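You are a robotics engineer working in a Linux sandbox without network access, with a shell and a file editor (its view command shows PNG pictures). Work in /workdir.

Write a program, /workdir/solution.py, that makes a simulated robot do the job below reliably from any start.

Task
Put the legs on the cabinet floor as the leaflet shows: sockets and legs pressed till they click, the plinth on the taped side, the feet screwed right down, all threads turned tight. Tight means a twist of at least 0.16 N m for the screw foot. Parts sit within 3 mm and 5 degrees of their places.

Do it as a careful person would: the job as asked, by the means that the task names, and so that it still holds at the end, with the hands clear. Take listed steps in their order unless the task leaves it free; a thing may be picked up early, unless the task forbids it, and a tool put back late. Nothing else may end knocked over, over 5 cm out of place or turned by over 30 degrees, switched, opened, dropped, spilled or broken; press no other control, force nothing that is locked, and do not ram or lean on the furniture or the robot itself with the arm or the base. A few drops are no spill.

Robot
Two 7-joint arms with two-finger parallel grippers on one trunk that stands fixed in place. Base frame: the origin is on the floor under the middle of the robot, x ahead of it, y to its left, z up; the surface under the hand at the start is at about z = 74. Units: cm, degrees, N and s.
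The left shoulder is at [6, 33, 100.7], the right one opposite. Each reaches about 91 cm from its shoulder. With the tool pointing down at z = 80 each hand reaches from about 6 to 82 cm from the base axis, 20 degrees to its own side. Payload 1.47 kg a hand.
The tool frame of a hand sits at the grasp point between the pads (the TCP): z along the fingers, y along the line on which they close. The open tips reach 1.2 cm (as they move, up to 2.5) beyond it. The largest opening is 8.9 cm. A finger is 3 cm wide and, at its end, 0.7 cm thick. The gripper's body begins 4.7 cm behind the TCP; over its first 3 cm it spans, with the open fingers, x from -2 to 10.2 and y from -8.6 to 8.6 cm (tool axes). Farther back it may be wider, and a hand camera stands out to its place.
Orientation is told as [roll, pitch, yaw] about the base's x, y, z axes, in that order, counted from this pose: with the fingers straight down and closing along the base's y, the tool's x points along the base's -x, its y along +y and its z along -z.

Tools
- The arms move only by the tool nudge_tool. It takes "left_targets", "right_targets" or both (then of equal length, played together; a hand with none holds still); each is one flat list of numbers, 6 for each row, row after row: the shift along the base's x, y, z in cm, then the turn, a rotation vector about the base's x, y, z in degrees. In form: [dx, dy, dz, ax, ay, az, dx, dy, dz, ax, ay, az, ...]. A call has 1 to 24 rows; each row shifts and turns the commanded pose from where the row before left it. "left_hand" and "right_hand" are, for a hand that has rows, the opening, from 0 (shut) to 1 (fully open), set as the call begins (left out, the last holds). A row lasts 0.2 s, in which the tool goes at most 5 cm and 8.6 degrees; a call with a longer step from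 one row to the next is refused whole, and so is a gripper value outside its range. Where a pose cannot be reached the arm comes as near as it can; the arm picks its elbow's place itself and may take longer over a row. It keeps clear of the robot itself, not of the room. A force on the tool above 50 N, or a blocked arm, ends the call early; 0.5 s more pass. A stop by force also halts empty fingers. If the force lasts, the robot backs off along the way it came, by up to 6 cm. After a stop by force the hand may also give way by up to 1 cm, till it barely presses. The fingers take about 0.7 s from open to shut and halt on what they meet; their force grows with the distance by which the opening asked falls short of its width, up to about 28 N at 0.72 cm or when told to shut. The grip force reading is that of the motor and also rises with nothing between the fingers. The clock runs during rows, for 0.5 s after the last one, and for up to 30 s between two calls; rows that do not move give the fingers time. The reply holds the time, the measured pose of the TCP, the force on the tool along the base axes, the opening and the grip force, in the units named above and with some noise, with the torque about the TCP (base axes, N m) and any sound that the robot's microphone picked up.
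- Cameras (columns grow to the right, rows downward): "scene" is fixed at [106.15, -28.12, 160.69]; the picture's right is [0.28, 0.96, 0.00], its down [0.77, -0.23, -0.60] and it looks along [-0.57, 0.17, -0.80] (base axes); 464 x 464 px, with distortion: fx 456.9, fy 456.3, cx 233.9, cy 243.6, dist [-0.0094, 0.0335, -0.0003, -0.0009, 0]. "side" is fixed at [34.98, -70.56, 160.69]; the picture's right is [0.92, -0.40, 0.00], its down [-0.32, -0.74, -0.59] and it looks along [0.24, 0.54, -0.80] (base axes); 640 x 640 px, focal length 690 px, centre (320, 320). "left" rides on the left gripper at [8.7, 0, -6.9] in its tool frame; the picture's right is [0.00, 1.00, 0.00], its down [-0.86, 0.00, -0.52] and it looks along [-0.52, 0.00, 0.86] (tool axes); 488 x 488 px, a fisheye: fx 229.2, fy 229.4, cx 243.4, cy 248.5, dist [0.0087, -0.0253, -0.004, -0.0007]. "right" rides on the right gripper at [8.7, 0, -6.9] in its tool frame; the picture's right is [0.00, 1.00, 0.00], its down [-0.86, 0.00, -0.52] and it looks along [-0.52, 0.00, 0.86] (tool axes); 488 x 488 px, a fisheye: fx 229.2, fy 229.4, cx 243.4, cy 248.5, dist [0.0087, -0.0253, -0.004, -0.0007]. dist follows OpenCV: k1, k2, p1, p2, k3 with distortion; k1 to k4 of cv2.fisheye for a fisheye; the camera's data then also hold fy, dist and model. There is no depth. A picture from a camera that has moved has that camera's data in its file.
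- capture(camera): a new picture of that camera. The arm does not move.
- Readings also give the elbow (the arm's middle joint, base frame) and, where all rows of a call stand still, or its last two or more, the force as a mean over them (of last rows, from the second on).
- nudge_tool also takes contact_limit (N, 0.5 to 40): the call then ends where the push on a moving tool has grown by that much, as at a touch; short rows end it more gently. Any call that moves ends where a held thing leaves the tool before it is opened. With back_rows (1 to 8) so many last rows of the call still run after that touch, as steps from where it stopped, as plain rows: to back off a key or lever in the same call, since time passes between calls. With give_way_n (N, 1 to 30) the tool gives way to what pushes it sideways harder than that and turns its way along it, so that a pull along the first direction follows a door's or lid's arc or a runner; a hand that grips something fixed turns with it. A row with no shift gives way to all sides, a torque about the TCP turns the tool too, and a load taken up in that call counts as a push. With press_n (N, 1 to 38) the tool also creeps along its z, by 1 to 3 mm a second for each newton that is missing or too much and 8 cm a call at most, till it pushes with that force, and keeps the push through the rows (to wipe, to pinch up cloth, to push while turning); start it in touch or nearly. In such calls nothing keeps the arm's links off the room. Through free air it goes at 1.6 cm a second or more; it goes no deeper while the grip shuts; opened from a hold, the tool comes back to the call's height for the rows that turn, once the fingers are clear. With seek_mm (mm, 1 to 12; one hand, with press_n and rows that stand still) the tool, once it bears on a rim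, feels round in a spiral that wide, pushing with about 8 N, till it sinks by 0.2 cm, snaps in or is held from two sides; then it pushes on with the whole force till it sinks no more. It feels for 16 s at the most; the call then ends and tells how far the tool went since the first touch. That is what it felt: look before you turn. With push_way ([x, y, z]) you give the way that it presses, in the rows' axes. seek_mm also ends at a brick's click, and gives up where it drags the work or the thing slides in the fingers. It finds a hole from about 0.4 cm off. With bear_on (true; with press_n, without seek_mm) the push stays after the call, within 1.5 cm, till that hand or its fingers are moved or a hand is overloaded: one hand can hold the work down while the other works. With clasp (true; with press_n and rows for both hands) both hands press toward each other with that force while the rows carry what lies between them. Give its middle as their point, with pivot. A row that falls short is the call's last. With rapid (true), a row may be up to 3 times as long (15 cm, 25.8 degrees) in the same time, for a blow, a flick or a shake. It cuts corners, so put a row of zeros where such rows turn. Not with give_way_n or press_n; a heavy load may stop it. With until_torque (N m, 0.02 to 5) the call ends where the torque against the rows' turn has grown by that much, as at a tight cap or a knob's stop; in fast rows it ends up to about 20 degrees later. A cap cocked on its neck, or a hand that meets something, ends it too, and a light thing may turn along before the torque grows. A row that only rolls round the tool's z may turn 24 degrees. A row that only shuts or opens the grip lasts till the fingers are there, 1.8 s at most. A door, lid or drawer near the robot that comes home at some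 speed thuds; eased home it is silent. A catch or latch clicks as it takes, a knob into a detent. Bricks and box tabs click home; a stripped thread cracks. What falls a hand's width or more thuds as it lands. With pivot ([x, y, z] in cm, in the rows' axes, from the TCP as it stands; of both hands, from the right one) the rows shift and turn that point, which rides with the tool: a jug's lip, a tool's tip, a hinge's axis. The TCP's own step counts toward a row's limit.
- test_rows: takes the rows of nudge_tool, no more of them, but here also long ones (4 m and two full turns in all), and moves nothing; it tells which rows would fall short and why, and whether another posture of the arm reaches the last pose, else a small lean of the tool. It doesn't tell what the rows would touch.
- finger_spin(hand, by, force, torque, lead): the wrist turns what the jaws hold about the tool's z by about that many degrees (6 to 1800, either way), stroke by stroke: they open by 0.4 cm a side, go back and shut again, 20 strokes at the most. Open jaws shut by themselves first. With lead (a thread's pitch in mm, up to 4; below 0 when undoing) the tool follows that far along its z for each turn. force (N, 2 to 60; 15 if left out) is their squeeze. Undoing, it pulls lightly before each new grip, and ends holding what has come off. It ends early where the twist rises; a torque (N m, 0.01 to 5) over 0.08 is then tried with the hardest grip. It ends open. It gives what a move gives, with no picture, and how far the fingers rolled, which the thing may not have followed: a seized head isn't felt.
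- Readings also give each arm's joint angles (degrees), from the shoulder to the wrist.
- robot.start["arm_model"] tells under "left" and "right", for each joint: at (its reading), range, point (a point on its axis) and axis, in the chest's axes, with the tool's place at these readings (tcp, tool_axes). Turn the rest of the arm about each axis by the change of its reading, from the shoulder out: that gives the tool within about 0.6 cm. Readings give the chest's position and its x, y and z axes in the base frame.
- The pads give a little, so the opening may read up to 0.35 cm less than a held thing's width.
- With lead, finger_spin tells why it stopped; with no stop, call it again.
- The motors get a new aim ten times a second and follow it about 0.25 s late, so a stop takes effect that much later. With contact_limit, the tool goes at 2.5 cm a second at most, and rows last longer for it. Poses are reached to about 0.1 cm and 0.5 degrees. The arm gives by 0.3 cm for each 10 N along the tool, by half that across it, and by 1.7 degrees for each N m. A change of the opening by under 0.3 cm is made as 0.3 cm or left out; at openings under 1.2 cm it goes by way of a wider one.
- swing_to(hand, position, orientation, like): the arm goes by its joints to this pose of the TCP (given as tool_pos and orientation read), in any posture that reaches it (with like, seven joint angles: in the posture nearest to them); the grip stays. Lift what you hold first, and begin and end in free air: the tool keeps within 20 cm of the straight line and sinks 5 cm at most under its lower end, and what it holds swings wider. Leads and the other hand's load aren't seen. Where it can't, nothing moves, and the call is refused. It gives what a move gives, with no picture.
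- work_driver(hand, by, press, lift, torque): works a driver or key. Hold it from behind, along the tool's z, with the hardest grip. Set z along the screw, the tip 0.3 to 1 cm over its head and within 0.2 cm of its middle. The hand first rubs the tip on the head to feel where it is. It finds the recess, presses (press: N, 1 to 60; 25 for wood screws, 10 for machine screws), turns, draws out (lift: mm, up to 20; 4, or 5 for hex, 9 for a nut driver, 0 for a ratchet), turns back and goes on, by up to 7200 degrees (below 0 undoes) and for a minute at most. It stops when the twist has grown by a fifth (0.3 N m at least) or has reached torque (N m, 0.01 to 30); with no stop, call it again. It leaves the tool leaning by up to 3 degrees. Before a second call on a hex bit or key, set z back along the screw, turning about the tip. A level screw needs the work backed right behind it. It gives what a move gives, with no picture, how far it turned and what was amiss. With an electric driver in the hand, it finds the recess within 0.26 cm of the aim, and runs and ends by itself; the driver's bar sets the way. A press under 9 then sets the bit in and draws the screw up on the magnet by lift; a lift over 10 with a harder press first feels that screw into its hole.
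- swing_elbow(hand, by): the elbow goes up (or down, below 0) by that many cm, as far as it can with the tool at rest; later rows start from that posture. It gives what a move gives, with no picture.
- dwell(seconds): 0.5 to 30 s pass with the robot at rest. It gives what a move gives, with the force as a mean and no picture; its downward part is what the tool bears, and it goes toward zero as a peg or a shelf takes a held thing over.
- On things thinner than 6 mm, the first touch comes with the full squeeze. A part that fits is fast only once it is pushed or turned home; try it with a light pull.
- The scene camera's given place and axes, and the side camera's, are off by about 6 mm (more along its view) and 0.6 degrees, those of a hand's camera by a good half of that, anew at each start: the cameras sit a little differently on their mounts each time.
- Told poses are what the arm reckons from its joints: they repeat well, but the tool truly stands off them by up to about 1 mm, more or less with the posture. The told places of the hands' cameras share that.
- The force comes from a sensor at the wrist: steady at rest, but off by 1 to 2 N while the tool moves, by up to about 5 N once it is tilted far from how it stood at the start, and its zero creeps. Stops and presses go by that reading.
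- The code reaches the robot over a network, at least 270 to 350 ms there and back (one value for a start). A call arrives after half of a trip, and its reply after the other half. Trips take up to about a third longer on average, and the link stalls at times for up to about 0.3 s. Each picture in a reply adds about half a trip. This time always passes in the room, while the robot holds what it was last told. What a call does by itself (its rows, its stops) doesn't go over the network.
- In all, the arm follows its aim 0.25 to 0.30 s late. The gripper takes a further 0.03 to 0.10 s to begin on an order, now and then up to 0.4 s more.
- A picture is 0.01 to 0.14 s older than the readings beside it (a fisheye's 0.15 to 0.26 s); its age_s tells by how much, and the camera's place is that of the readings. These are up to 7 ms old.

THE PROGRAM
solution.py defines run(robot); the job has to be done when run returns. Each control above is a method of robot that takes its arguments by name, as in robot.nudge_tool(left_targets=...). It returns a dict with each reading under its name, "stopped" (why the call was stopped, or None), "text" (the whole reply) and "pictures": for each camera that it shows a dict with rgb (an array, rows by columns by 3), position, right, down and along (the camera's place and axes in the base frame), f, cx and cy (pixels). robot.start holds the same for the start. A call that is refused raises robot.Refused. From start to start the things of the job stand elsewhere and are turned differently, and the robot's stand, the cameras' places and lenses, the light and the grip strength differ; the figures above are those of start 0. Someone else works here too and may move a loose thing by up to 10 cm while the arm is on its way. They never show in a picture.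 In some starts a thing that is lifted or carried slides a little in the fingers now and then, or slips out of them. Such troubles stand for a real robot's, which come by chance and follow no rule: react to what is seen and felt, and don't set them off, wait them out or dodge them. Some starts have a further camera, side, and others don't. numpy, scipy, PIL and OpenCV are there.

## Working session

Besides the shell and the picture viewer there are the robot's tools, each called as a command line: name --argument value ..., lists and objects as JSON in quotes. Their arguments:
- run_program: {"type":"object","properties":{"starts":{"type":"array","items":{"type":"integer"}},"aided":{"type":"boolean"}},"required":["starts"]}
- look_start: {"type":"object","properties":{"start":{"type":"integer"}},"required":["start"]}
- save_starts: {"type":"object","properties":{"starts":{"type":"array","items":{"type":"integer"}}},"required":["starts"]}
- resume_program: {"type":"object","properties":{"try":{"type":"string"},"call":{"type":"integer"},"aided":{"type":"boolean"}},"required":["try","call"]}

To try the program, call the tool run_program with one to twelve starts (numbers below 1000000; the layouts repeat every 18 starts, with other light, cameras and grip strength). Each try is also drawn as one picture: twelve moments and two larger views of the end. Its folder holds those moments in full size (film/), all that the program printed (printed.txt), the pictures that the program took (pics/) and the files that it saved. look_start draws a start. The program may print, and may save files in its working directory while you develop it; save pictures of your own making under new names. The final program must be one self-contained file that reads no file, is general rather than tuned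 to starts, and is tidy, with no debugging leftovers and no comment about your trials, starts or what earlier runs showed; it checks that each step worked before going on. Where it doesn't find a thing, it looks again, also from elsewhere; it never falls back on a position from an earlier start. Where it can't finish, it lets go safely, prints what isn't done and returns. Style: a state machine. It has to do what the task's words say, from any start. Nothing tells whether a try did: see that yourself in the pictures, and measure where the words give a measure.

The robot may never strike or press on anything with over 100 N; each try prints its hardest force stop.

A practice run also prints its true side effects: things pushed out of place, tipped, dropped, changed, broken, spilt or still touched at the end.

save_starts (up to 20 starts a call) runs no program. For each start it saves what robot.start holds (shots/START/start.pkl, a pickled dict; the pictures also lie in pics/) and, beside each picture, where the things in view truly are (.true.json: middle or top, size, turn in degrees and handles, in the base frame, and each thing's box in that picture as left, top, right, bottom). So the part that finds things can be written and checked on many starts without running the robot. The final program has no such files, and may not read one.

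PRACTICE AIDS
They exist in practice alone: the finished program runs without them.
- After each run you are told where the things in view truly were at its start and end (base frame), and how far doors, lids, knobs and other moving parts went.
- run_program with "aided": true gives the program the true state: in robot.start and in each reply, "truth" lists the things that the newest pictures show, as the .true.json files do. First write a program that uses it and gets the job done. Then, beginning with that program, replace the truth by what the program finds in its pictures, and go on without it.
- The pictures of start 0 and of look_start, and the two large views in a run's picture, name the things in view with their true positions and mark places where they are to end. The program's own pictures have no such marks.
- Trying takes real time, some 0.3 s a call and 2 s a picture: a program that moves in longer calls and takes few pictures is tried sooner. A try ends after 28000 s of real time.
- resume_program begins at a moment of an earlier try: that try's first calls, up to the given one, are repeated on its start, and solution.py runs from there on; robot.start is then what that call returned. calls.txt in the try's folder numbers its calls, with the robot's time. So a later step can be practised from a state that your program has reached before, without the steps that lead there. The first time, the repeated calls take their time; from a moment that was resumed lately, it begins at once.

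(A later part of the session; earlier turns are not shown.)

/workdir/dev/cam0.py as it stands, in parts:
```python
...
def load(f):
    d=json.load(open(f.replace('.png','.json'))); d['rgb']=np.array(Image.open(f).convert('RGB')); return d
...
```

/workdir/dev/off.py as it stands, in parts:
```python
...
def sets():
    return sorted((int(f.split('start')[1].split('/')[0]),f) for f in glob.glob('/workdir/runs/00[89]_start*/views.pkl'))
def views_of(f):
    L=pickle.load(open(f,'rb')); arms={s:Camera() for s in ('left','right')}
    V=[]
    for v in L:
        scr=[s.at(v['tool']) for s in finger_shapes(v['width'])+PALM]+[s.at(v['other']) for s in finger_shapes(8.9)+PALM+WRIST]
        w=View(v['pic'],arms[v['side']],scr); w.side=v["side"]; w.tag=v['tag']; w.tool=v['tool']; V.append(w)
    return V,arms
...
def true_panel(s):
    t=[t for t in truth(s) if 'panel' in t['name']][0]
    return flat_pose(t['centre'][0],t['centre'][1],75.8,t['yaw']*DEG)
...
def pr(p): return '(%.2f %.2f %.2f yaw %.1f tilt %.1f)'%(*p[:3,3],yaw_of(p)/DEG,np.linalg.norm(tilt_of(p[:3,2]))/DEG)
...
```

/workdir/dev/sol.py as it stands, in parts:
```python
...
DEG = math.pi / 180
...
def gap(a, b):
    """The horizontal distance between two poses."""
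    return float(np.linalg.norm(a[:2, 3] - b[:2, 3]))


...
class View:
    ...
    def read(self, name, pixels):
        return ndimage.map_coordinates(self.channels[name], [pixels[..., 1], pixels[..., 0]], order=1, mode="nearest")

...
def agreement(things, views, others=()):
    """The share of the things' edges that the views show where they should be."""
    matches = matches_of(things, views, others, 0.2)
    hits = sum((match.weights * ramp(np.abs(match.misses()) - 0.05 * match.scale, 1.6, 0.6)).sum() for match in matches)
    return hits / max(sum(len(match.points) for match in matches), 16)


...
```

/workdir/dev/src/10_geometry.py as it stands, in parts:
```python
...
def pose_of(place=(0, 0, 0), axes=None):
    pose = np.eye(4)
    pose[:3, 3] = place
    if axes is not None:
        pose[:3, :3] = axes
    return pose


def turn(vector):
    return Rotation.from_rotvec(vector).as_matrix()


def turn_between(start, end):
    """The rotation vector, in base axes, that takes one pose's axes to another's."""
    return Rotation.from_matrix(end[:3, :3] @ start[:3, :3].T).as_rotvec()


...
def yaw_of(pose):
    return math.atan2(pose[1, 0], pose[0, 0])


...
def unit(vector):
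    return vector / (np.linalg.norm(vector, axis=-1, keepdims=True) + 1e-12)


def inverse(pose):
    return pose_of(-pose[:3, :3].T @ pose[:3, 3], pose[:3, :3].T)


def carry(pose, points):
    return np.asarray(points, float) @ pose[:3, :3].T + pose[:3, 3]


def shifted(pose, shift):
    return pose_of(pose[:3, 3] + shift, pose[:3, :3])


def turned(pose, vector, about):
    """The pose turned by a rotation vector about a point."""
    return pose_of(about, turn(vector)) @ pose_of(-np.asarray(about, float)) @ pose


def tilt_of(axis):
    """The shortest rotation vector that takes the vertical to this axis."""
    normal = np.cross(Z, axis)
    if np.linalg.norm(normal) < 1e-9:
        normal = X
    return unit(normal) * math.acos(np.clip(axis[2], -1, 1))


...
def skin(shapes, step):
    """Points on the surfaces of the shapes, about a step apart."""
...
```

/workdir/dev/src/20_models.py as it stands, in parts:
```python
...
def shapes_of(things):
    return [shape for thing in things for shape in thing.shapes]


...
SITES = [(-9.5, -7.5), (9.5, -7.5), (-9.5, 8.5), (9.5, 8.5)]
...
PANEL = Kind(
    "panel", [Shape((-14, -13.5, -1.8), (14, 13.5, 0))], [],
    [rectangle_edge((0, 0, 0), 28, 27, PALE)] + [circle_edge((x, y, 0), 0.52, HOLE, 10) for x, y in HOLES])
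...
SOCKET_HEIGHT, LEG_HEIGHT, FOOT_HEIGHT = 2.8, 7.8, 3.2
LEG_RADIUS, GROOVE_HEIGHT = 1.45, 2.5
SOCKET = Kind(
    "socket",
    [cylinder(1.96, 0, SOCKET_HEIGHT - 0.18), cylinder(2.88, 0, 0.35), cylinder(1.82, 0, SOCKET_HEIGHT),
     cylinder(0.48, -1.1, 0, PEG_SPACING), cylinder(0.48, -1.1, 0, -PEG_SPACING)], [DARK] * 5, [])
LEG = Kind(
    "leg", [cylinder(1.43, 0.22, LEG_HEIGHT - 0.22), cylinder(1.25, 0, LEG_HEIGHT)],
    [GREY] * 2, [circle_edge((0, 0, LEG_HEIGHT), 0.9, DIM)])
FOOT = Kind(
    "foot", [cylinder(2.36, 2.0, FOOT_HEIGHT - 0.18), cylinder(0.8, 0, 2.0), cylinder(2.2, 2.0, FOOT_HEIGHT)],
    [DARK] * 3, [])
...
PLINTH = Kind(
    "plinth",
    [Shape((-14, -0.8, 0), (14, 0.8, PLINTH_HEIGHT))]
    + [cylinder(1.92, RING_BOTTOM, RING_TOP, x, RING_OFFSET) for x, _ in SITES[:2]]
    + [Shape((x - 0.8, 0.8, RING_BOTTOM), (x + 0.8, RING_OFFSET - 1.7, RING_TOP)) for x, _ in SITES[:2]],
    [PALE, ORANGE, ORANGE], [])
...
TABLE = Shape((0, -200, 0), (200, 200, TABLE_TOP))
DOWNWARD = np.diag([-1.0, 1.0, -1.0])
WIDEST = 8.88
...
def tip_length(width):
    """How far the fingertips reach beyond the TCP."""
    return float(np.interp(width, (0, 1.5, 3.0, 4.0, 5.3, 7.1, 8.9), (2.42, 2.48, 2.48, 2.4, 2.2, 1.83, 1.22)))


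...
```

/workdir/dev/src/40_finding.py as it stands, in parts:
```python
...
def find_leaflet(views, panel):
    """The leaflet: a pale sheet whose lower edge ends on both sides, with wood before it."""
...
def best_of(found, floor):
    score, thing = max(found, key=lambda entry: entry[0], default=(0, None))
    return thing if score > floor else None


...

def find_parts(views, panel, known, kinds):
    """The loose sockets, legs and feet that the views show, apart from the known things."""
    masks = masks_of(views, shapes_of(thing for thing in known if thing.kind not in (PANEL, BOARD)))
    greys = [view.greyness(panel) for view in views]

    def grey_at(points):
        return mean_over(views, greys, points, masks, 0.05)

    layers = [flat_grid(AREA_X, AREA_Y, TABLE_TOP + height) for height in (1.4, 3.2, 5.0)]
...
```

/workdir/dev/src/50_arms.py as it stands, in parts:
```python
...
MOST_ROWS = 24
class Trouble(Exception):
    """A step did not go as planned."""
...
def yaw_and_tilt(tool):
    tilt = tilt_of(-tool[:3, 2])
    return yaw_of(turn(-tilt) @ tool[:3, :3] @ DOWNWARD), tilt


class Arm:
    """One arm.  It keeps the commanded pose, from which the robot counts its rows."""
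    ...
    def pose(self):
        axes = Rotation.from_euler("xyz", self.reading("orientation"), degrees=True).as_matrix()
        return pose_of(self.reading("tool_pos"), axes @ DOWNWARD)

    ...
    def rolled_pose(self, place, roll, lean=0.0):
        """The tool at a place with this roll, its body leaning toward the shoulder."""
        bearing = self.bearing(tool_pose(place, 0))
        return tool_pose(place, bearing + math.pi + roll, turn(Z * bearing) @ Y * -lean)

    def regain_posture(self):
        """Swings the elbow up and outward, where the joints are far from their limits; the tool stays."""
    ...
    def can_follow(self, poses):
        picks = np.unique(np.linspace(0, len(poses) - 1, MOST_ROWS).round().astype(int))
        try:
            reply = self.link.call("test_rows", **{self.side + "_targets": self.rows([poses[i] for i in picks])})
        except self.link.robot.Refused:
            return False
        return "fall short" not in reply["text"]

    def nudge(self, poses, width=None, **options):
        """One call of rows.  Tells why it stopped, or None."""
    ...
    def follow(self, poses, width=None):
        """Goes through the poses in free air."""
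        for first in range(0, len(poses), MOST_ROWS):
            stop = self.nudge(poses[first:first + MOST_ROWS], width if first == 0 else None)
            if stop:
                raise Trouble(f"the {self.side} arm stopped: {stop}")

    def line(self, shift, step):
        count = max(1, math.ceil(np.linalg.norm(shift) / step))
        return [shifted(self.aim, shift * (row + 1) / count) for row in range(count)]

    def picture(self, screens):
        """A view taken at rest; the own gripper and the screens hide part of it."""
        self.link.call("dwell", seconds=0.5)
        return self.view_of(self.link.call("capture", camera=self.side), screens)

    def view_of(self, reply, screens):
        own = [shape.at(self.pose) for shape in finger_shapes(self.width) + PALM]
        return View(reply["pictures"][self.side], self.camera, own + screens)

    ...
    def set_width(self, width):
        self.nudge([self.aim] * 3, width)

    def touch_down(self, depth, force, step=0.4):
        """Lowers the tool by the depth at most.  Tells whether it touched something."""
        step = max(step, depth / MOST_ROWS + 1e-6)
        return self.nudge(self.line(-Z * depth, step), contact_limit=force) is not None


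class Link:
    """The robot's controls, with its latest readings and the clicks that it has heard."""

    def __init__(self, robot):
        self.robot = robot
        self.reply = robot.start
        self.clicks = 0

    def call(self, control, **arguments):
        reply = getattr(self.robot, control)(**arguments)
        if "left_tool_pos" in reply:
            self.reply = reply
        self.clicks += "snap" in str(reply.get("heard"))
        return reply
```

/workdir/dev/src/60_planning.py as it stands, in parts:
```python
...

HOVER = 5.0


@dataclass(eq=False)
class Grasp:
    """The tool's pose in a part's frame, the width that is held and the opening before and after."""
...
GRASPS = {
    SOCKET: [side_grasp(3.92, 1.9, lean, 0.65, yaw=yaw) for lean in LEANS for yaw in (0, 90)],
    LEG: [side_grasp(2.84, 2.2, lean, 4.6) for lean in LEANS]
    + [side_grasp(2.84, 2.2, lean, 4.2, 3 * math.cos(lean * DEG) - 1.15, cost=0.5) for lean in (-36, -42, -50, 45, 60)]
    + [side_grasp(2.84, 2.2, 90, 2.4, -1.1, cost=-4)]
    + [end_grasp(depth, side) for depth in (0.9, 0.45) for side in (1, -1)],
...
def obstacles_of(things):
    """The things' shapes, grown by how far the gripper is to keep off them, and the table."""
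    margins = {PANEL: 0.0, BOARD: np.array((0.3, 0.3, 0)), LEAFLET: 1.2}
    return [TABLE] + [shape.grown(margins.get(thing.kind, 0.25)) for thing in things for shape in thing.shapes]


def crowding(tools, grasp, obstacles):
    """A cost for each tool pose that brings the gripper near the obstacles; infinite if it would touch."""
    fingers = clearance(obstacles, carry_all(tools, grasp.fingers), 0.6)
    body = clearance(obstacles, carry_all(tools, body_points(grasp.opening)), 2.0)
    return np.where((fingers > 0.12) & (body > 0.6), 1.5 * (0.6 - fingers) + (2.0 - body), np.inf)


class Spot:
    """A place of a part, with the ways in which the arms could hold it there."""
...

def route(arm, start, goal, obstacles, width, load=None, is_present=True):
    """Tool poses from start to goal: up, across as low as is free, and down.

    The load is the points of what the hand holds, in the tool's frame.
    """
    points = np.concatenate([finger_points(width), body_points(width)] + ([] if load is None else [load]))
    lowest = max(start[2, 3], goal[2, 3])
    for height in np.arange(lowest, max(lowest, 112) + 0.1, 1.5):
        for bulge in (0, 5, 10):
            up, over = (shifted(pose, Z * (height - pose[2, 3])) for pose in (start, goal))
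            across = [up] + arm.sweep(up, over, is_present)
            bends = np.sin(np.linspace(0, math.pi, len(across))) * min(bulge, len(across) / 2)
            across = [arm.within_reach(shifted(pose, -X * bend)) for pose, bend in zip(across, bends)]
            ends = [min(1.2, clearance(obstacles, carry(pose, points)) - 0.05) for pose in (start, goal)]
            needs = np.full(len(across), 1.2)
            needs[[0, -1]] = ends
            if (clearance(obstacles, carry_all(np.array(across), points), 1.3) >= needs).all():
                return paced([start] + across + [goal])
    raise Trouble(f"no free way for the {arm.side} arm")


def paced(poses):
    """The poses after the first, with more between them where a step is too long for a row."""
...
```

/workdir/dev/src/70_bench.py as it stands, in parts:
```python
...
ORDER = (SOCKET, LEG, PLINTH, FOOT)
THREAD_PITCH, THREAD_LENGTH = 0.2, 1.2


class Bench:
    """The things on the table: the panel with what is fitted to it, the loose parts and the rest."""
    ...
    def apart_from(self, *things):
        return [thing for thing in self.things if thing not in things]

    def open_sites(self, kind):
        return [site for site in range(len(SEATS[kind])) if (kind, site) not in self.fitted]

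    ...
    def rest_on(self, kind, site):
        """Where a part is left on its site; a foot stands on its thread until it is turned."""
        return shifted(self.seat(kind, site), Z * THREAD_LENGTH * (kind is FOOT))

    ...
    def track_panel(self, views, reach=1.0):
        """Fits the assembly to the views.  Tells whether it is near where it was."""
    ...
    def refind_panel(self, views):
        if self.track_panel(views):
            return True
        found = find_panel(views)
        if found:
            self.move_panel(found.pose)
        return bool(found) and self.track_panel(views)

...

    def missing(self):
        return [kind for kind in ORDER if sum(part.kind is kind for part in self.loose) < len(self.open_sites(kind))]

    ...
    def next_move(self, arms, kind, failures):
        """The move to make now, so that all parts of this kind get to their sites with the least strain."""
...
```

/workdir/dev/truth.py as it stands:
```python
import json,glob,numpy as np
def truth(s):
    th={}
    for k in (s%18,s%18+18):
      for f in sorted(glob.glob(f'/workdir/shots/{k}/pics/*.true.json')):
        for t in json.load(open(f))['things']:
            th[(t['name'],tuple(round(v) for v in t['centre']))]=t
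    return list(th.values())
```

```bash
cd /workdir; python - <<'P'
import pickle,sys,numpy as np
sys.path.insert(0,'dev')
from off import *
st=pickle.load(open('shots/0/start.pkl','rb'))
for s in ('left','right'): print(s,st['arm_model'][s]['range'])
for s,f in sets()[:2]+sets()[-2:]:
    L=pickle.load(open(f,'rb'))
    print(s)
    for v in L[2::2]: print('  ',v['side'],v['tool'][:3,3].round(0),v['q'].round(0))
for s in range(18):
    p=true_panel(s); st=pickle.load(open(f'shots/{s}/start.pkl','rb'))
    sh=[np.array(st['chest position'])+np.array(st['arm_model'][k]['point'][0]) for k in ('left','right')]
    print(s,p[:2,3],[round(min(np.linalg.norm((carry(p,(*x,0))-h)[:2]) for h in sh),1) for x in SITES], np.round(st['left_joint angles'][:3]),np.round(st['right_joint angles'][:3]))
P
```

```text
left [[-175.0, 175.0], [-116.0, 118.0], [-175.0, 175.0], [-3.0, 181.0], [-175.0, 175.0], [-95.0, 178.0], [-175.0, 175.0]]
right [[-175.0, 175.0], [-116.0, 118.0], [-175.0, 175.0], [-3.0, 181.0], [-175.0, 175.0], [-95.0, 178.0], [-175.0, 175.0]]
2
   left [ 55. -12. 102.] [  46.   45.   -9.   43.    6.   92. -132.]
   left [ 55. -12.  91.] [ 72.  29. -32. 102.  28.  30. -18.]
   left [54.  9. 97.] [ 83.  30. -70.  98.  30.  74. 100.]
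   left [68. 12. 97.] [ 34.  44. -28.  56.  20.  83. -68.]
   right [ 62. -19. 102.] [  54.   31.  -55.   80.   25.   82. -145.]
   right [ 62. -19.  91.] [ 84.  40. -78. 117.  64.  42. -42.]
   right [ 54. -47.  97.] [ 54.  53. -97. 105.  52.  86.  84.]
   right [ 70. -49.  97.] [ 12.  51. -54.  56.  39.  88. -76.]
4
   left [ 60.  -5. 102.] [  44.   46.  -21.   43.   15.   93. -136.]
   left [60. -5. 91.] [ 76.  34. -47. 101.  42.  34. -27.]
   left [62. 15. 97.] [ 66.  45. -73.  84.  43.  83.  95.]
   left [70. 19. 97.] [ 32.  47. -39.  56.  27.  85. -72.]
   right [ 69. -13. 102.] [-145.  -52.  131.   41.   37.   97. -142.]
   right [ 69. -13.  91.] [-109.  -50.  110.   98.   66.   48.  -38.]
   right [ 62. -41.  97.] [-132.  -56.   91.   88.   56.   90.   88.]
   right [ 71. -42.  97.] [-162.  -53.  123.   54.   42.   90.  -77.]
32
   left [ 62.   3. 102.] [ 176.  -63.  -90.   53.  -67.  106. -110.]
   left [63. -0. 91.] [153. -62. -98.  98. -80.  60.  42.]
   left [61. 24. 97.] [130. -57. -88.  92. -56.  90. 154.]
   left [72. 27. 97.] [155. -68. -91.  52. -71. 103. -36.]
   right [ 66.  -5. 102.] [  29.   45.  -10.   42.    7.   92. -132.]
   right [66. -5. 91.] [ 56.  30. -36. 102.  31.  31. -20.]
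   right [ 61. -32.  97.] [ 58.  32. -72.  97.  32.  74.  98.]
   right [ 72. -34.  97.] [ 14.  44. -28.  56.  20.  83. -69.]
49
   left [ 56.  -2. 102.] [  59.   32.  -35.   70.   18.   84. -140.]
   left [56. -2. 91.] [ 89.  29. -58. 113.  46.  32. -31.]
   left [48. 26. 97.] [ 103.   42. -109.  123.   40.   77.   88.]
   left [64. 28. 97.] [ 40.  28. -45.  88.  20.  73. -72.]
   right [ 56.  -2. 102.] [  31.   22.    1.   79.   -0.   79. -130.]
   right [56. -2. 91.] [ 46.  12. -14. 122.   7.  21.  -5.]
   right [ 48. -30.  97.] [ 58. -15. -50. 127. -13.  64. 130.]
   right [ 64. -32.  97.] [ 24.  23. -29.  89.  12.  71. -68.]
0 [ 55.1 -15.5] [np.float64(56.4), np.float64(63.1), np.float64(40.9), np.float64(49.6)] [ 39. -19. -16.] [ 81. -30. -46.]
1 [64.4 -1.8] [np.float64(57.1), np.float64(55.0), np.float64(72.1), np.float64(69.7)] [ 58. -39. -32.] [26. -4.  4.]
2 [ 62.5 -19. ] [np.float64(54.3), np.float64(49.2), np.float64(69.1), np.float64(65.2)] [ 51. -17. -13.] [ 80. -33. -48.]
3 [ 62. -13.] [np.float64(56.3), np.float64(49.9), np.float64(70.7), np.float64(65.7)] [ 37. -23. -15.] [ 82. -27. -50.]
4 [ 70.1 -13. ] [np.float64(63.4), np.float64(57.9), np.float64(78.2), np.float64(73.7)] [ 53. -24. -27.] [-63.  34.  87.]
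5 [ 59.7 -13.5] [np.float64(46.4), np.float64(65.3), np.float64(51.1), np.float64(68.7)] [ 39. -15. -14.] [ 80. -32. -46.]
6 [ 55.8 -13.1] [np.float64(51.5), np.float64(43.6), np.float64(65.3), np.float64(59.2)] [ 39. -16. -15.] [ 83. -21. -51.]
7 [ 58.6 -11.9] [np.float64(54.3), np.float64(46.7), np.float64(68.3), np.float64(62.4)] [ 71. -19. -47.] [ 43.  -8. -14.]
8 [ 49.3 -19.4] [np.float64(41.6), np.float64(36.8), np.float64(56.2), np.float64(52.8)] [-23.  15.  40.] [ 83. -22. -51.]
9 [64.9 -9.3] [np.float64(74.8), np.float64(57.3), np.float64(71.1), np.float64(52.3)] [ 69. -24. -40.] [ 60. -11. -30.]
10 [ 58.6 -18.2] [np.float64(52.5), np.float64(44.6), np.float64(66.3), np.float64(60.2)] [-25.   8. -17.] [ 78. -37. -44.]
11 [59.7 -8.3] [np.float64(56.3), np.float64(48.3), np.float64(70.5), np.float64(63.4)] [ 64. -23. -36.] [ 46. -15.  -8.]
12 [ 59.6 -13.3] [np.float64(55.0), np.float64(46.9), np.float64(68.8), np.float64(62.5)] [ 31.  -4. -14.] [ 82. -31. -48.]
13 [55.8 -2.2] [np.float64(46.5), np.float64(63.5), np.float64(48.4), np.float64(65.2)] [ 35. -29. -16.] [37. -7. -8.]
14 [68.6 -3.9] [np.float64(61.6), np.float64(58.4), np.float64(76.4), np.float64(73.6)] [ 38. -21. -16.] [ 42.  -8. -13.]
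15 [ 49.2 -18.3] [np.float64(45.4), np.float64(34.7), np.float64(57.9), np.float64(49.9)] [ 38. -18. -15.] [ 83. -23. -51.]
16 [ 60.  -18.6] [np.float64(51.9), np.float64(47.1), np.float64(66.7), np.float64(63.0)] [ 50. -11. -21.] [ 76. -40. -43.]
17 [ 56.6 -13.5] [np.float64(42.3), np.float64(59.9), np.float64(51.5), np.float64(66.7)] [ 79. -29. -59.] [ 85. -25. -50.]
```

```bash
cd /workdir; cat > dev/src/80_job.py <<'EOF'
# --------------------------------------------------------------------------
# The job, as a state machine
# --------------------------------------------------------------------------

SAFE_HEIGHT = 87.5
MOST_SETBACKS = 24

# Where a hand looks from: ahead and outward of the panel's middle, height, roll and lean in degrees.
PANEL_LOOKS = [(0, 0, 102, -130, 0), (0, 0, 91, -90, 0), (0, 0, 91, 0, 25), (0, 0, 91, 120, 0)]
TABLE_LOOKS = [(-8, 28, 97, 120, 0), (8, 30, 97, 60, 0), (8, 30, 97, -60, 0), (-8, 30, 97, -120, 0)]
WIDER_LOOKS = [(-16, 10, 97, -60, 0), (-14, 42, 99, 0, 0), (14, 46, 99, 110, 10), (22, 22, 99, -110, 20)]
SEARCH_LOOKS = [(-6, 4, 106, 120, 0), (4, 22, 106, 0, 10), (4, 4, 106, -120, 0)]
MIDDLE_OF_TABLE = np.array((56.0, 0.0))

# How far above its rest a part first meets the rim that it has to pass.
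LEAD_INS = {SOCKET: 1.1, LEG: 2.4, PLINTH: 4.2, FOOT: 0.45}
FIRM_PUSH, HARD_PUSH = 22, 39
TIGHT_TWIST = 0.24


class Job:
    """Each state is a method that does one step and gives the next state."""

    def __init__(self, robot):
        self.link = Link(robot)
        self.arms = [Arm(self.link, side) for side in ("left", "right")]
        self.bench = Bench()
        self.parked = set()
        self.failures = []
        self.setbacks = 0
        self.move = self.held = self.goal = self.site = None
        self.attempts = self.blind_surveys = 0

    def run(self):
        state = self.find_panel
        while state:
            try:
                state = state()
            except (Trouble, self.link.robot.Refused) as trouble:
                state = self.setback(trouble, self.recover)

    def setback(self, what, state):
        print("Setback:", what)
        self.setbacks += 1
        return state if self.setbacks < MOST_SETBACKS else self.finish

    # ---- Getting about and looking

    def park(self, arm):
        if arm not in self.parked:
            self.go(arm, arm.rolled_pose((44, 47 * arm.outward, 103), -arm.outward * 100 * DEG), WIDEST)
            arm.regain_posture()
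            self.parked.add(arm)

    def travel(self, arm, goal, width):
        for other in self.arms:
            if other is not arm:
                self.park(other)
        self.parked.discard(arm)
        self.go(arm, goal, width)

    def way(self, arm, start, goal, width):
        if self.held is None:
            return route(arm, start, goal, obstacles_of(self.bench.things), width)
        part = self.move.start.part
        load = carry(self.held, skin(part.kind.shapes, 1.0))
        return route(arm, start, goal, obstacles_of(self.bench.apart_from(part)), self.move.grasp.width, load)

    def go(self, arm, goal, width):
        """Takes the hand to the goal by a free way; a width of None leaves the grip as it is."""
        poses = self.way(arm, arm.aim, goal, width)
        if not arm.can_follow(poses) and self.held is None:
            arm.follow(self.way(arm, arm.aim, arm.rolled_pose((46, 30 * arm.outward, 104), arm.roll(goal)), width))
            arm.regain_posture()
            poses = self.way(arm, arm.aim, goal, width)
        if not arm.can_follow(poses):
            self.failures.append((arm, goal))
            raise Trouble(f"the {arm.side} arm cannot get there")
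        arm.follow(poses, width)

    def screens(self, arm):
        return [shape for other in self.arms if other is not arm for shape in other.shapes]

    def look(self, arm):
        return arm.picture(self.screens(arm))

    def tour(self, looks, middle=None):
        """Views of both hands from round the panel's middle."""
        views = []
        middle = self.bench.panel.pose[:2, 3] if middle is None else middle
        for arm in sorted(self.arms, key=lambda arm: arm in self.parked):
            for ahead, outward, height, roll, lean in looks:
                way = middle + (ahead, outward * arm.outward) - arm.shoulder[:2]
                place = arm.shoulder[:2] + unit(way) * np.clip(np.linalg.norm(way), 32, 66)
                try:
                    self.travel(arm, arm.rolled_pose((*place, height), roll * arm.outward * DEG, lean * DEG), WIDEST)
                except Trouble as trouble:
                    print("A look is left out:", trouble)
                    continue
                views.append(self.look(arm))
        return views

    # ---- States: taking in the bench

    def find_panel(self):
        views = [arm.view_of(self.link.robot.start, self.screens(arm)) for arm in self.arms] * (self.setbacks == 0)
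        self.bench.panel = find_panel(views) if views else None
        if not self.bench.panel:
            views += self.tour(SEARCH_LOOKS, MIDDLE_OF_TABLE)
            self.bench.panel = find_panel(views)
        if not self.bench.panel:
            return self.setback("the panel is not in sight", self.find_panel if self.setbacks < 2 else self.finish)
        self.bench.leaflet = find_leaflet(views, self.bench.panel)
        return self.calibrate

    def calibrate(self):
        bench = self.bench
        views = self.tour(PANEL_LOOKS + TABLE_LOOKS)
        calibrate([arm.camera for arm in self.arms], bench.panel, views, [])
        if agreement([bench.panel], views) < 0.7:
            return self.setback("the views of the panel do not agree", self.find_panel)
        bench.leaflet = find_leaflet(views, bench.panel) or bench.leaflet
        return self.take_stock(views)

    def survey(self):
        views = self.tour(PANEL_LOOKS[1:] + TABLE_LOOKS)
        if not self.bench.refind_panel(views):
            return self.setback("the panel is not where it was", self.survey)
        return self.take_stock(views)

    def take_stock(self, views):
        self.bench.take_stock(views)
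        if self.bench.missing():
            self.bench.take_stock(views + self.tour(WIDER_LOOKS))
        return self.choose

    def choose(self):
        bench = self.bench
        loose_feet = [site for kind, site in bench.fitted if kind is FOOT and site not in bench.tight]
        if loose_feet:
            self.site = loose_feet[0]
            return self.screw
        kinds = [kind for kind in ORDER if bench.open_sites(kind)]
        if not kinds:
            return self.inspect
        self.move, self.attempts = bench.next_move(self.arms, kinds[0], self.failures), 0
        if self.move:
            self.blind_surveys = 0
            return self.pick
        self.blind_surveys += 1
        return self.setback(f"no {kinds[0].name} can be taken", self.survey if self.blind_surveys < 3 else self.finish)

    # ---- States: moving one part

    def pick(self):
        move, arm, part = self.move, self.move.arm, self.move.start.part
        offset = inverse(part.pose) @ move.pick
        self.travel(arm, shifted(move.pick, Z * max(HOVER, SAFE_HEIGHT - move.pick[2, 3])), move.grasp.opening)
        if not self.bench.confirm(part, [self.look(arm)]):
            return self.setback(f"the {part.kind.name} is not where it was", self.survey)
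        pick = part.pose @ offset
        arm.follow(paced([arm.aim, shifted(pick, Z * HOVER)]))
        if arm.touch_down(HOVER, 5):
            self.failures.append((arm, pick))
            raise Trouble(f"the fingers met something over the {part.kind.name}")
        self.held = inverse(offset)
        over = shifted(pick, Z * HOVER)
        onward = self.way(arm, over, shifted(move.place, Z * HOVER), None)
        if not arm.can_follow([over] + onward + [move.place]):
            self.held = None
            self.failures.append((arm, move.place))
            arm.follow(arm.line(Z * HOVER, 2))
            return self.setback(f"the {arm.side} arm could not bring the {part.kind.name}", self.choose)
        arm.set_width(0)
        if not self.is_holding():
            self.held = None
            arm.set_width(move.grasp.opening)
            raise Trouble(f"the fingers did not take the {part.kind.name}")
        arm.follow(arm.line(Z * 2.4, 0.6) + [over])
        return self.carry

    def is_holding(self):
        return self.held is not None and abs(self.move.arm.width - self.move.grasp.width) < 0.3

    def carry(self):
        self.go(self.move.arm, shifted(self.move.place, Z * HOVER), None)
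        return self.aim

    def aim(self):
        """Sees how the part sits in the fingers and where the panel is, and corrects the goal by both."""
        move, arm, part, bench = self.move, self.move.arm, self.move.start.part, self.bench
        if not self.is_holding():
            raise Trouble(f"the {part.kind.name} slipped out")
        view, before = self.look(arm), bench.panel.pose
        meant = move.place @ self.held
        part.pose = arm.pose @ self.held
        fit_in_hand(part, arm.pose, view, shapes_of(bench.apart_from(part)))
        self.held = inverse(arm.pose) @ part.pose
        if not bench.refind_panel([view]):
            raise Trouble("the panel is not where it was")
        move.place = bench.panel.pose @ inverse(before) @ meant @ inverse(self.held)
        if math.dist(move.place[:3, 3] + Z * HOVER, arm.aim[:3, 3]) > 1.5:
            return self.carry
        return self.set_down if move.end.site is None else self.insert

    def set_down(self):
        arm, part = self.move.arm, self.move.start.part
        arm.follow(paced([arm.aim, shifted(self.move.place, Z * HOVER), shifted(self.move.place, Z)]))
        arm.touch_down(1.6, 2, 0.15)
        part.pose = self.move.place @ self.held
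        self.let_go()
        return self.choose

    def let_go(self):
        arm = self.move.arm
        self.held = None
        arm.set_width(self.move.grasp.opening)
        arm.follow(arm.line(Z * HOVER, 1.7))

    def insert(self):
        move, arm, kind, link = self.move, self.move.arm, self.move.start.part.kind, self.link
        start, clicks = LEAD_INS[kind] + 0.5, link.clicks
        arm.follow(paced([arm.aim, shifted(move.place, Z * HOVER), shifted(move.place, Z * start)]))
        arm.touch_down(start + 0.8, 2.5, 0.15)
        if arm.pose[2, 3] - move.place[2, 3] > min(0.6, LEAD_INS[kind] * 0.55):
            arm.seek(FIRM_PUSH if kind in (SOCKET, LEG) else 8)
        if not self.is_holding():
            raise Trouble(f"the {kind.name} slipped out")
        if arm.pose[2, 3] - move.place[2, 3] > min(0.6, LEAD_INS[kind] * 0.55):
            arm.follow(arm.line(Z * (move.place[2, 3] + HOVER - arm.aim[2, 3]), 1.0))
            self.attempts += 1
            if self.attempts > 2:
                self.failures.append((arm, move.place))
                raise Trouble(f"the {kind.name} does not go in")
            return self.setback(f"the {kind.name} missed its place", self.aim)
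        for force in (FIRM_PUSH, HARD_PUSH) if kind in (SOCKET, LEG) else ():
            if link.clicks == clicks:
                arm.push_down(force)
        self.bench.note_fitted(move.start.part, move.end.site)
        self.let_go()
        self.site = move.end.site
        return self.press if kind is LEG and link.clicks == clicks else self.choose

    def press(self):
        """Presses a leg home with the shut fingertips on its top."""
        leg, clicks = self.bench.fitted[LEG, self.site], self.link.clicks
        obstacles = obstacles_of(self.bench.apart_from(leg))
        arm, tool = best_touch(self.arms, leg, obstacles, self.failures)
        self.travel(arm, shifted(tool, Z * HOVER), 0)
        before = self.bench.panel.pose
        if not self.bench.track_panel([self.look(arm)]):
            raise Trouble("the panel is not where it was")
        tool = self.bench.panel.pose @ inverse(before) @ tool
        arm.follow(paced([arm.aim, shifted(tool, Z * 1.2)]))
        arm.touch_down(2.0, 2.5, 0.15)
        for _ in range(2):
            if self.link.clicks == clicks:
                arm.push_down(40)
        arm.follow(arm.line(Z * HOVER, 1.7))
        if self.link.clicks == clicks:
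            print("A leg was pressed hard but was not heard to click.")
        return self.choose

    def screw(self):
        """Turns a foot down stroke by stroke until it is tight."""
        bench, foot = self.bench, self.bench.fitted[FOOT, self.site]
        arm, grasp, tools = best_stroke(self.arms, foot, obstacles_of(bench.apart_from(foot)), self.failures)
        offsets = inverse(foot.pose) @ tools
        self.travel(arm, shifted(tools[0], Z * HOVER), grasp.opening)
        if not bench.track_panel([self.look(arm)]):
            raise Trouble("the panel is not where it was")
        arm.follow(paced([arm.aim, shifted(foot.pose @ offsets[0], Z * HOVER)]))
        if arm.touch_down(HOVER, 5):
            raise Trouble("the fingers met something over the foot")
        while len(offsets) > 6 and not arm.can_follow(list(foot.pose @ offsets)):
            offsets = offsets[:-2]
        seat, turns = bench.seat(FOOT, self.site), 0.0
        while turns < 9:
            arm.set_width(0)
            if abs(arm.width - grasp.width) > 0.3:
                raise Trouble("the fingers did not take the foot")
            start = arm.aim
            angle, is_tight = arm.twist(foot.pose, (len(offsets) - 1) * STROKE_STEP, TIGHT_TWIST)
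            turns += angle / (2 * math.pi)
            foot.pose = shifted(foot.pose, -Z * min(angle / (2 * math.pi) * THREAD_PITCH, foot.pose[2, 3] - seat[2, 3]))
            arm.set_width(grasp.opening)
            if is_tight:
                bench.tight.add(self.site)
                break
            back = list(foot.pose @ offsets[::-1])
            arm.follow(paced([arm.aim] + back))
        arm.follow(arm.line(Z * HOVER, 1.7))
        print("turns", turns)
        return self.choose if self.site in bench.tight else self.setback("a foot does not get tight", self.survey)

    # ---- States: setbacks and the end

    def recover(self):
        for arm in self.arms:
            arm.aim = arm.pose
        if self.is_holding():
            return self.finish
        self.held = None
        for arm in self.arms:
            if arm not in self.parked:
                arm.follow(arm.line(Z * max(1.0, 93 - arm.aim[2, 3]), 2))
        return self.survey if self.bench.panel else self.find_panel

    def inspect(self):
        return self.finish

    def finish(self):
        for arm in self.arms:
            try:
                self.park(arm)
            except (Trouble, self.link.robot.Refused) as trouble:
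                print("A hand could not be parked:", trouble)
        undone = self.bench.undone()
        print("Not done: " + ", ".join(undone) if undone else "The job is done.")


def run(robot):
    Job(robot).run()
EOF
python - <<'P'
import re
def sub(f,a,b):
    s=open(f).read(); assert s.count(a)==1,(f,a,s.count(a)); open(f,'w').write(s.replace(a,b))
sub('dev/src/50_arms.py','''contact_limit=force) is not None
''','''contact_limit=force) is not None

    def seek(self, force):
        """Feels round for the hole under the held part and pushes it in."""
        self.nudge([self.aim] * 3, press_n=force, seek_mm=4, push_way=[0, 0, -1])
        self.aim = self.pose

    def push_down(self, force):
        """Pushes with the force, then eases off and listens."""
        start = self.aim
        if not self.touch_down(3.5, force, 0.15):
            self.nudge(self.line(start[:3, 3] - self.aim[:3, 3], 1.0))
        self.link.call("dwell", seconds=0.5)
        self.aim = self.pose

    def twist(self, screw, angle, torque):
        """Turns the tool clockwise about a screw's axis, following its thread.

        Gives the angle turned and whether the twist rose to the torque.
        """
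        start, count = self.aim, math.ceil(angle / (8 * DEG))
        angles = np.arange(1, count + 1) / count * angle
        poses = [shifted(turned(start, -Z * part, screw[:3, 3]), -Z * part / (2 * math.pi) * THREAD_PITCH) for part in angles]
        for first in range(0, count, MOST_ROWS):
            if self.nudge(poses[first:first + MOST_ROWS], until_torque=torque):
                return -turn_between(start, self.aim)[2] % (2 * math.pi), True
        return angle, False
''')
sub('dev/src/70_bench.py','''THREAD_PITCH, THREAD_LENGTH = 0.2, 1.2
''','')
sub('dev/src/20_models.py','''LEG_RADIUS, GROOVE_HEIGHT = 1.45, 2.5
''','''LEG_RADIUS, GROOVE_HEIGHT = 1.45, 2.5
THREAD_PITCH, THREAD_LENGTH = 0.2, 1.2
''')
sub('dev/src/70_bench.py','''    def missing(self):''','''    def confirm(self, part, views):
        """Fits a loose part to close views.  Tells whether it is where it was thought to be."""
        before = part.pose
        slack = (1.5, 1.5, 0, 0, 0, 0.2 * (part.kind is PLINTH or abs(before[2, 2]) < 0.99))
        score = fit([part], views, shapes_of(self.apart_from(part)) + [TABLE], slack, 0.7)
        return score > 0.55 and gap(before, part.pose) < 0.8

    def note_fitted(self, part, site):
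        self.loose.remove(part)
        part.pose = self.rest_on(part.kind, site)
        self.fitted[part.kind, site] = part

    def undone(self):
        counts = [(len(self.open_sites(kind)), f"{kind.name} to fit") for kind in ORDER]
        counts.append((len(SITES) - len(self.tight), "foot to tighten"))
        return [f"{count} x {what}" for count, what in counts if count]

    def missing(self):''')
sub('dev/src/40_finding.py','''def find_parts(''','''def fit_in_hand(part, tool, view, others):
    """Fits a held part to the view; between the pads it can only slide and swivel."""
    return fit([part], [view], others, (0.3, 0, 0.3, 0, 0.1, 0), 0.6, tool[:3, :3])


def find_parts(''')
sub('dev/src/60_planning.py','''def route(''','''def best_stroke(arms, foot, obstacles, failures):
    """The arm, the grasp and the run of tool poses that turn a foot clockwise with the longest easy stroke."""
    spot, best = Spot(foot, obstacles, failures), (-np.inf,)
    for arm, (index, grasp) in itertools.product(arms, enumerate(GRASPS[FOOT])):
        tools, strain = spot.tools[index], spot.strain(arm)[index]
        if carry(grasp.tool, grasp.fingers)[:, 2].min() > 1.5 or np.isfinite(strain).sum() < 6:
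            continue
        order = np.argsort(-arm.roll(tools))
        tools, costs = tools[order], (strain + crowding(tools, grasp, obstacles))[order]
        for first, last in itertools.combinations(range(len(tools)), 2):
            worth = 12 * math.log(last - first) - costs[first:last + 1].max() - grasp.cost
            if worth > best[0]:
                best = (worth, arm, grasp, tools[first:last + 1])
    if len(best) == 1:
        raise Trouble("neither hand can turn a foot")
    return best[1:]


def best_touch(arms, leg, obstacles, failures):
    """The arm and the tool pose with which shut fingertips bear on a leg's top."""
    found = []
    for arm, lean, yaw in itertools.product(arms, (0, 10, 20, 30), range(0, 360, 15)):
        axes = turn(Z * yaw * DEG) @ turn(X * lean * DEG) @ DOWNWARD
        low_edge = Z * LEG_HEIGHT + turn(Z * yaw * DEG) @ Y * (0.0 if lean == 0 else -0.1)
        tips = low_edge - 0.7 * axes[:, 1] * np.sign(-axes[2, 1]) * (lean > 0)
        tool = leg.pose @ pose_of(tips - tip_length(0) * axes[:, 2], axes)
        cost = arm.strain(tool) + crowding(tool[None], Grasp(tool, 0, 0), obstacles)[0]
        cost += 6 * sum(who is arm and np.allclose(failed[:3, :3], tool[:3, :3], atol=0.3) for who, failed in failures)
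        found.append((-cost, (arm, tool)))
    best = best_of(found, -np.inf)
    if not best:
        raise Trouble("neither hand can press a leg")
    return best


def route(''')
sub('dev/src/60_planning.py','HOVER = 5.0\n','HOVER = 5.0\nSTROKE_STEP = 10 * DEG\n')
P
cat > dev/log.py <<'EOF'
import pickle, time, traceback, os
_LOG = []; _VIEWS = []
def _p(p): return '(%.2f %.2f %.2f y%.1f t%.1f)' % (*p[:3, 3], yaw_of(p) / DEG, np.linalg.norm(tilt_of(p[:3, 2])) / DEG)
def _t(p):
    y, t = yaw_and_tilt(p); return '[%.2f %.2f %.2f y%.0f l%.0f]' % (*p[:3, 3], y / DEG, np.linalg.norm(t) / DEG)
_out = open('trace.txt', 'w')
def _w(*a): print(*a, file=_out, flush=True)
_call = Link.call
def _logged(self, control, **kw):
    try:
        r = _call(self, control, **kw)
    except self.robot.Refused as e:
        _w('      REFUSED', control, str(e)[:200]); raise
    self.n = getattr(self, 'n', 0) + 1
    if 'truth' in r and r['truth']: self.truth = r['truth']
    side = kw.get('hand') or kw.get('camera') or ('left' if 'left_targets' in kw else 'right' if 'right_targets' in kw else getattr(self, 'side', 'left'))
    self.side = side
    ex = [l[:170] for l in r['text'].split('\n') if l and not l.startswith(('left_', 'right_', 'chest', 'clock', 'left joints', 'right joints', 'stopped in row'))]
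    opts = ' '.join(f'{k[:7]}={round(v, 2) if isinstance(v, float) else v}' for k, v in kw.items() if not k.endswith('targets') and k not in ('hand', 'position', 'orientation', 'like', 'push_way'))
    rows = len(kw.get(side + '_targets', ())) // 6
    if 'left_tool_pos' in r:
        _w('    ', self.n, r['clock'], side[0], control[:5], rows, opts, r[side + '_tool_pos'], r[side + '_orientation'], 'F', r[side + '_force'], 'T', r[side + '_torque'], 'w', r[side + '_width'], 'q', [round(q) for q in r[side + '_joint angles']], r['stopped'] or '', *ex)
    elif control == 'test_rows':
        if 'fall short' in r['text']: _w('    ', self.n, 'test', r['text'][:400].replace('\n', ' | '))
    return r
Link.call = _logged
_KINDS = {'leg socket': SOCKET, 'cabinet leg': LEG, 'screw foot': FOOT, 'plinth board': PLINTH, 'cabinet floor panel': PANEL}
_MID = {SOCKET: (0, 0, 0.85), LEG: (0, 0, 3.9), FOOT: (0, 0, 1.6), PLINTH: (0, 2.8, 3.4), PANEL: (0, 0, -0.9)}
def _err(job, th):
    c = carry(th.pose, _MID[th.kind]); T = [t for t in getattr(job.link, 'truth', []) if _KINDS.get(t['name']) is th.kind]
    if not T: return ''
    t = min(T, key=lambda t: math.dist(t['centre'], c))
    return 'err %s true yaw %s tilt %s' % (np.round(c - t['centre'], 2), t['yaw'], t['tilt'])
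def _wrap_state(name):
    f = getattr(Job, name)
    def g(self, *a):
        t = time.time(); _w('==', name, 'call', getattr(self.link, 'n', 0), 'clock', self.link.reply['clock'])
        self.state = name
        try:
            return f(self, *a)
        except Trouble as e:
            _w('  TROUBLE', e); raise
        finally:
            m = self.move
            if name == 'choose' and m: _w('  move', m.start.part.kind.name, m.arm.side, 'cost %.1f' % m.cost, 'site', m.end.site, _p(m.start.part.pose), _t(m.pick), _t(m.place), '%.1fs' % (time.time() - t))
            if name == 'take_stock':
                _w('  stock %.1fs' % (time.time() - t), 'missing', [k.name for k in self.bench.missing()])
                for th in self.bench.things: _w('    ', th.kind.name, _p(th.pose))
            if name in ('choose', 'recover', 'finish'):
                pickle.dump(_VIEWS, open('views.pkl', 'wb'))
    g.__name__ = name
    setattr(Job, name, g)
for _n in 'find_panel calibrate survey take_stock choose pick carry aim set_down insert press screw recover inspect finish put_back'.split():
    if hasattr(Job, _n): _wrap_state(_n)
_look = Job.look
def _looked(self, arm):
    global _JOB
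    _JOB = self
    v = _look(self, arm)
    _VIEWS.append(dict(tag=self.state, n=self.link.n, side=arm.side, pic=v.picture, tool=arm.pose, width=arm.width, truth=getattr(self.link, 'truth', None),
                       other=self.arms[arm.side == 'left'].pose, mount=arm.camera.mount, held=self.held,
                       part=self.bench.things.index(self.move.start.part) if self.move and self.move.start.part in self.bench.things else None,
                       things=[(t.kind.name, t.pose) for t in self.bench.things]))
    _w('   view', len(_VIEWS) - 1)
    return v
Job.look = _looked
_fit = fit
def fit(things, views, others, slack, *a, **k):
    b = things[0].pose; s = _fit(things, views, others, slack, *a, **k)
    if '_JOB' in globals() and _JOB.state in ('pick', 'aim', 'press', 'screw', 'inspect', 'insert') and things[0].kind in _MID:
        _w('   fit', things[0].kind.name, '%.2f' % s, _p(things[0].pose), 'moved', np.round(things[0].pose[:3, 3] - b[:3, 3], 2), np.round(turn_between(b, things[0].pose) / DEG, 1), _err(_JOB, things[0]))
    return s
_setback = Job.setback
def _sb(self, what, state):
    _w('  SETBACK', what); print(getattr(self.link, 'n', 0), end=' '); return _setback(self, what, state)
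Job.setback = _sb
EOF
dev/build.sh dev/log.py; python - <<'P'
import sys,time; sys.path.insert(0,'dev')
from off import *
for s,f in sets():
    V,cams=views_of(f); P=find_panel(V[:2]); t=time.time(); L=find_leaflet(V[:2],P); L2=find_leaflet(V,P)
    print(s,L and pr(L.pose),L2 and pr(L2.pose),'%.1f'%(time.time()-t))
P
```

```text
2 None (83.64 -16.08 74.00 yaw -6.3 tilt 0.0) 0.9
4 None (89.50 -17.12 74.00 yaw 3.7 tilt 0.0) 0.8
5 None (80.82 -27.28 74.00 yaw -0.7 tilt 0.0) 0.8
8 None (73.44 -21.18 74.00 yaw 3.0 tilt 0.0) 0.8
9 None (90.12 -5.28 74.00 yaw 2.1 tilt 0.0) 0.7
10 None (83.14 -25.29 74.00 yaw 3.3 tilt 0.0) 0.8
11 None (80.43 -1.36 74.00 yaw 9.2 tilt 0.0) 0.8
17 None (78.66 -19.53 74.00 yaw -3.8 tilt 0.0) 0.8
32 None (90.40 -10.78 74.00 yaw -13.6 tilt 0.0) 0.8
49 None (77.41 -5.88 74.00 yaw -0.1 tilt 0.0) 0.8
```

run_program --starts '[6]' --aided true

```text
start 6: the program ran to its end; ended at 1771 s after 741 calls; force stops 0; side effects: none; picture: runs/010_start6/film.png
truly, at the start (base frame, cm): cabinet floor panel middle [55.8, -13.1, 74.9], turned -90.0 degrees; plinth board middle [57.4, -45.2, 79.8], turned 5.0 degrees; leg socket middle [45.4, 19.3, 77.2], turned -90.0 degrees; cabinet leg middle [45.4, 8.5, 79.3], turned -90.0 degrees; screw foot middle [45.4, -36.5, 76.3], turned -85.0 degrees; leg socket middle [52.8, 19.3, 77.2], turned -90.0 degrees; cabinet leg middle [52.8, 8.5, 79.3], turned -90.0 degrees; screw foot middle [52.8, -35.9, 76.3], turned -85.0 degrees; leg socket middle [60.2, 19.3, 77.2], turned -90.0 degrees; cabinet leg middle [60.2, 8.5, 79.3], turned -90.0 degrees; screw foot middle [60.2, -35.2, 76.3], turned -85.0 degrees; leg socket middle [67.6, 19.3, 77.2], turned -90.0 degrees; cabinet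 leg middle [74.6, 12.2, 75.4], turned -6.0 degrees; screw foot middle [67.5, -34.5, 76.3], turned -85.0 degrees; leg board middle [56.5, 14.5, 75.2], turned -90.0 degrees; foot board middle [57.1, -41.7, 76.1], turned -85.0 degrees
truly, at the end (base frame, cm): cabinet floor panel middle [55.2, -13.4, 74.9], turned -91.0 degrees; plinth board middle [46.1, -13.3, 79.2], turned -90.0 degrees; leg socket middle [47.6, -22.8, 76.8], turned -91.0 degrees; cabinet leg middle [63.8, -4.0, 80.2], turned -98.0 degrees; screw foot middle [47.8, -3.9, 84.1], turned -26.0 degrees; leg socket middle [63.6, -22.9, 76.8], turned -91.0 degrees; cabinet leg middle [63.6, -22.9, 80.2], turned -120.0 degrees; screw foot middle [47.6, -22.9, 84.1], turned -69.0 degrees; leg socket middle [47.8, -3.9, 76.8], turned -91.0 degrees; cabinet leg middle [47.8, -3.9, 80.2], turned -110.0 degrees; screw foot middle [63.6, -23.0, 84.0], turned -66.0 degrees; leg socket middle [63.8, -4.0, 76.8], turned -91.0 degrees; cabinet leg middle [47.6, -22.8, 80.3], turned 77.0 degrees; screw foot middle [63.8, -4.0, 84.0], turned -65.0 degrees; foot board middle [57.1, -41.6, 76.1], turned -85.0 degrees; leg board middle [56.5, 14.5, 75.2], turned -90.0 degrees
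209 Setback: the leg is not where it was
turns 5.9760646654970415
turns 5.972230484007644
turns 6.031521341451254
turns 5.976338031560302
The job is done.
```

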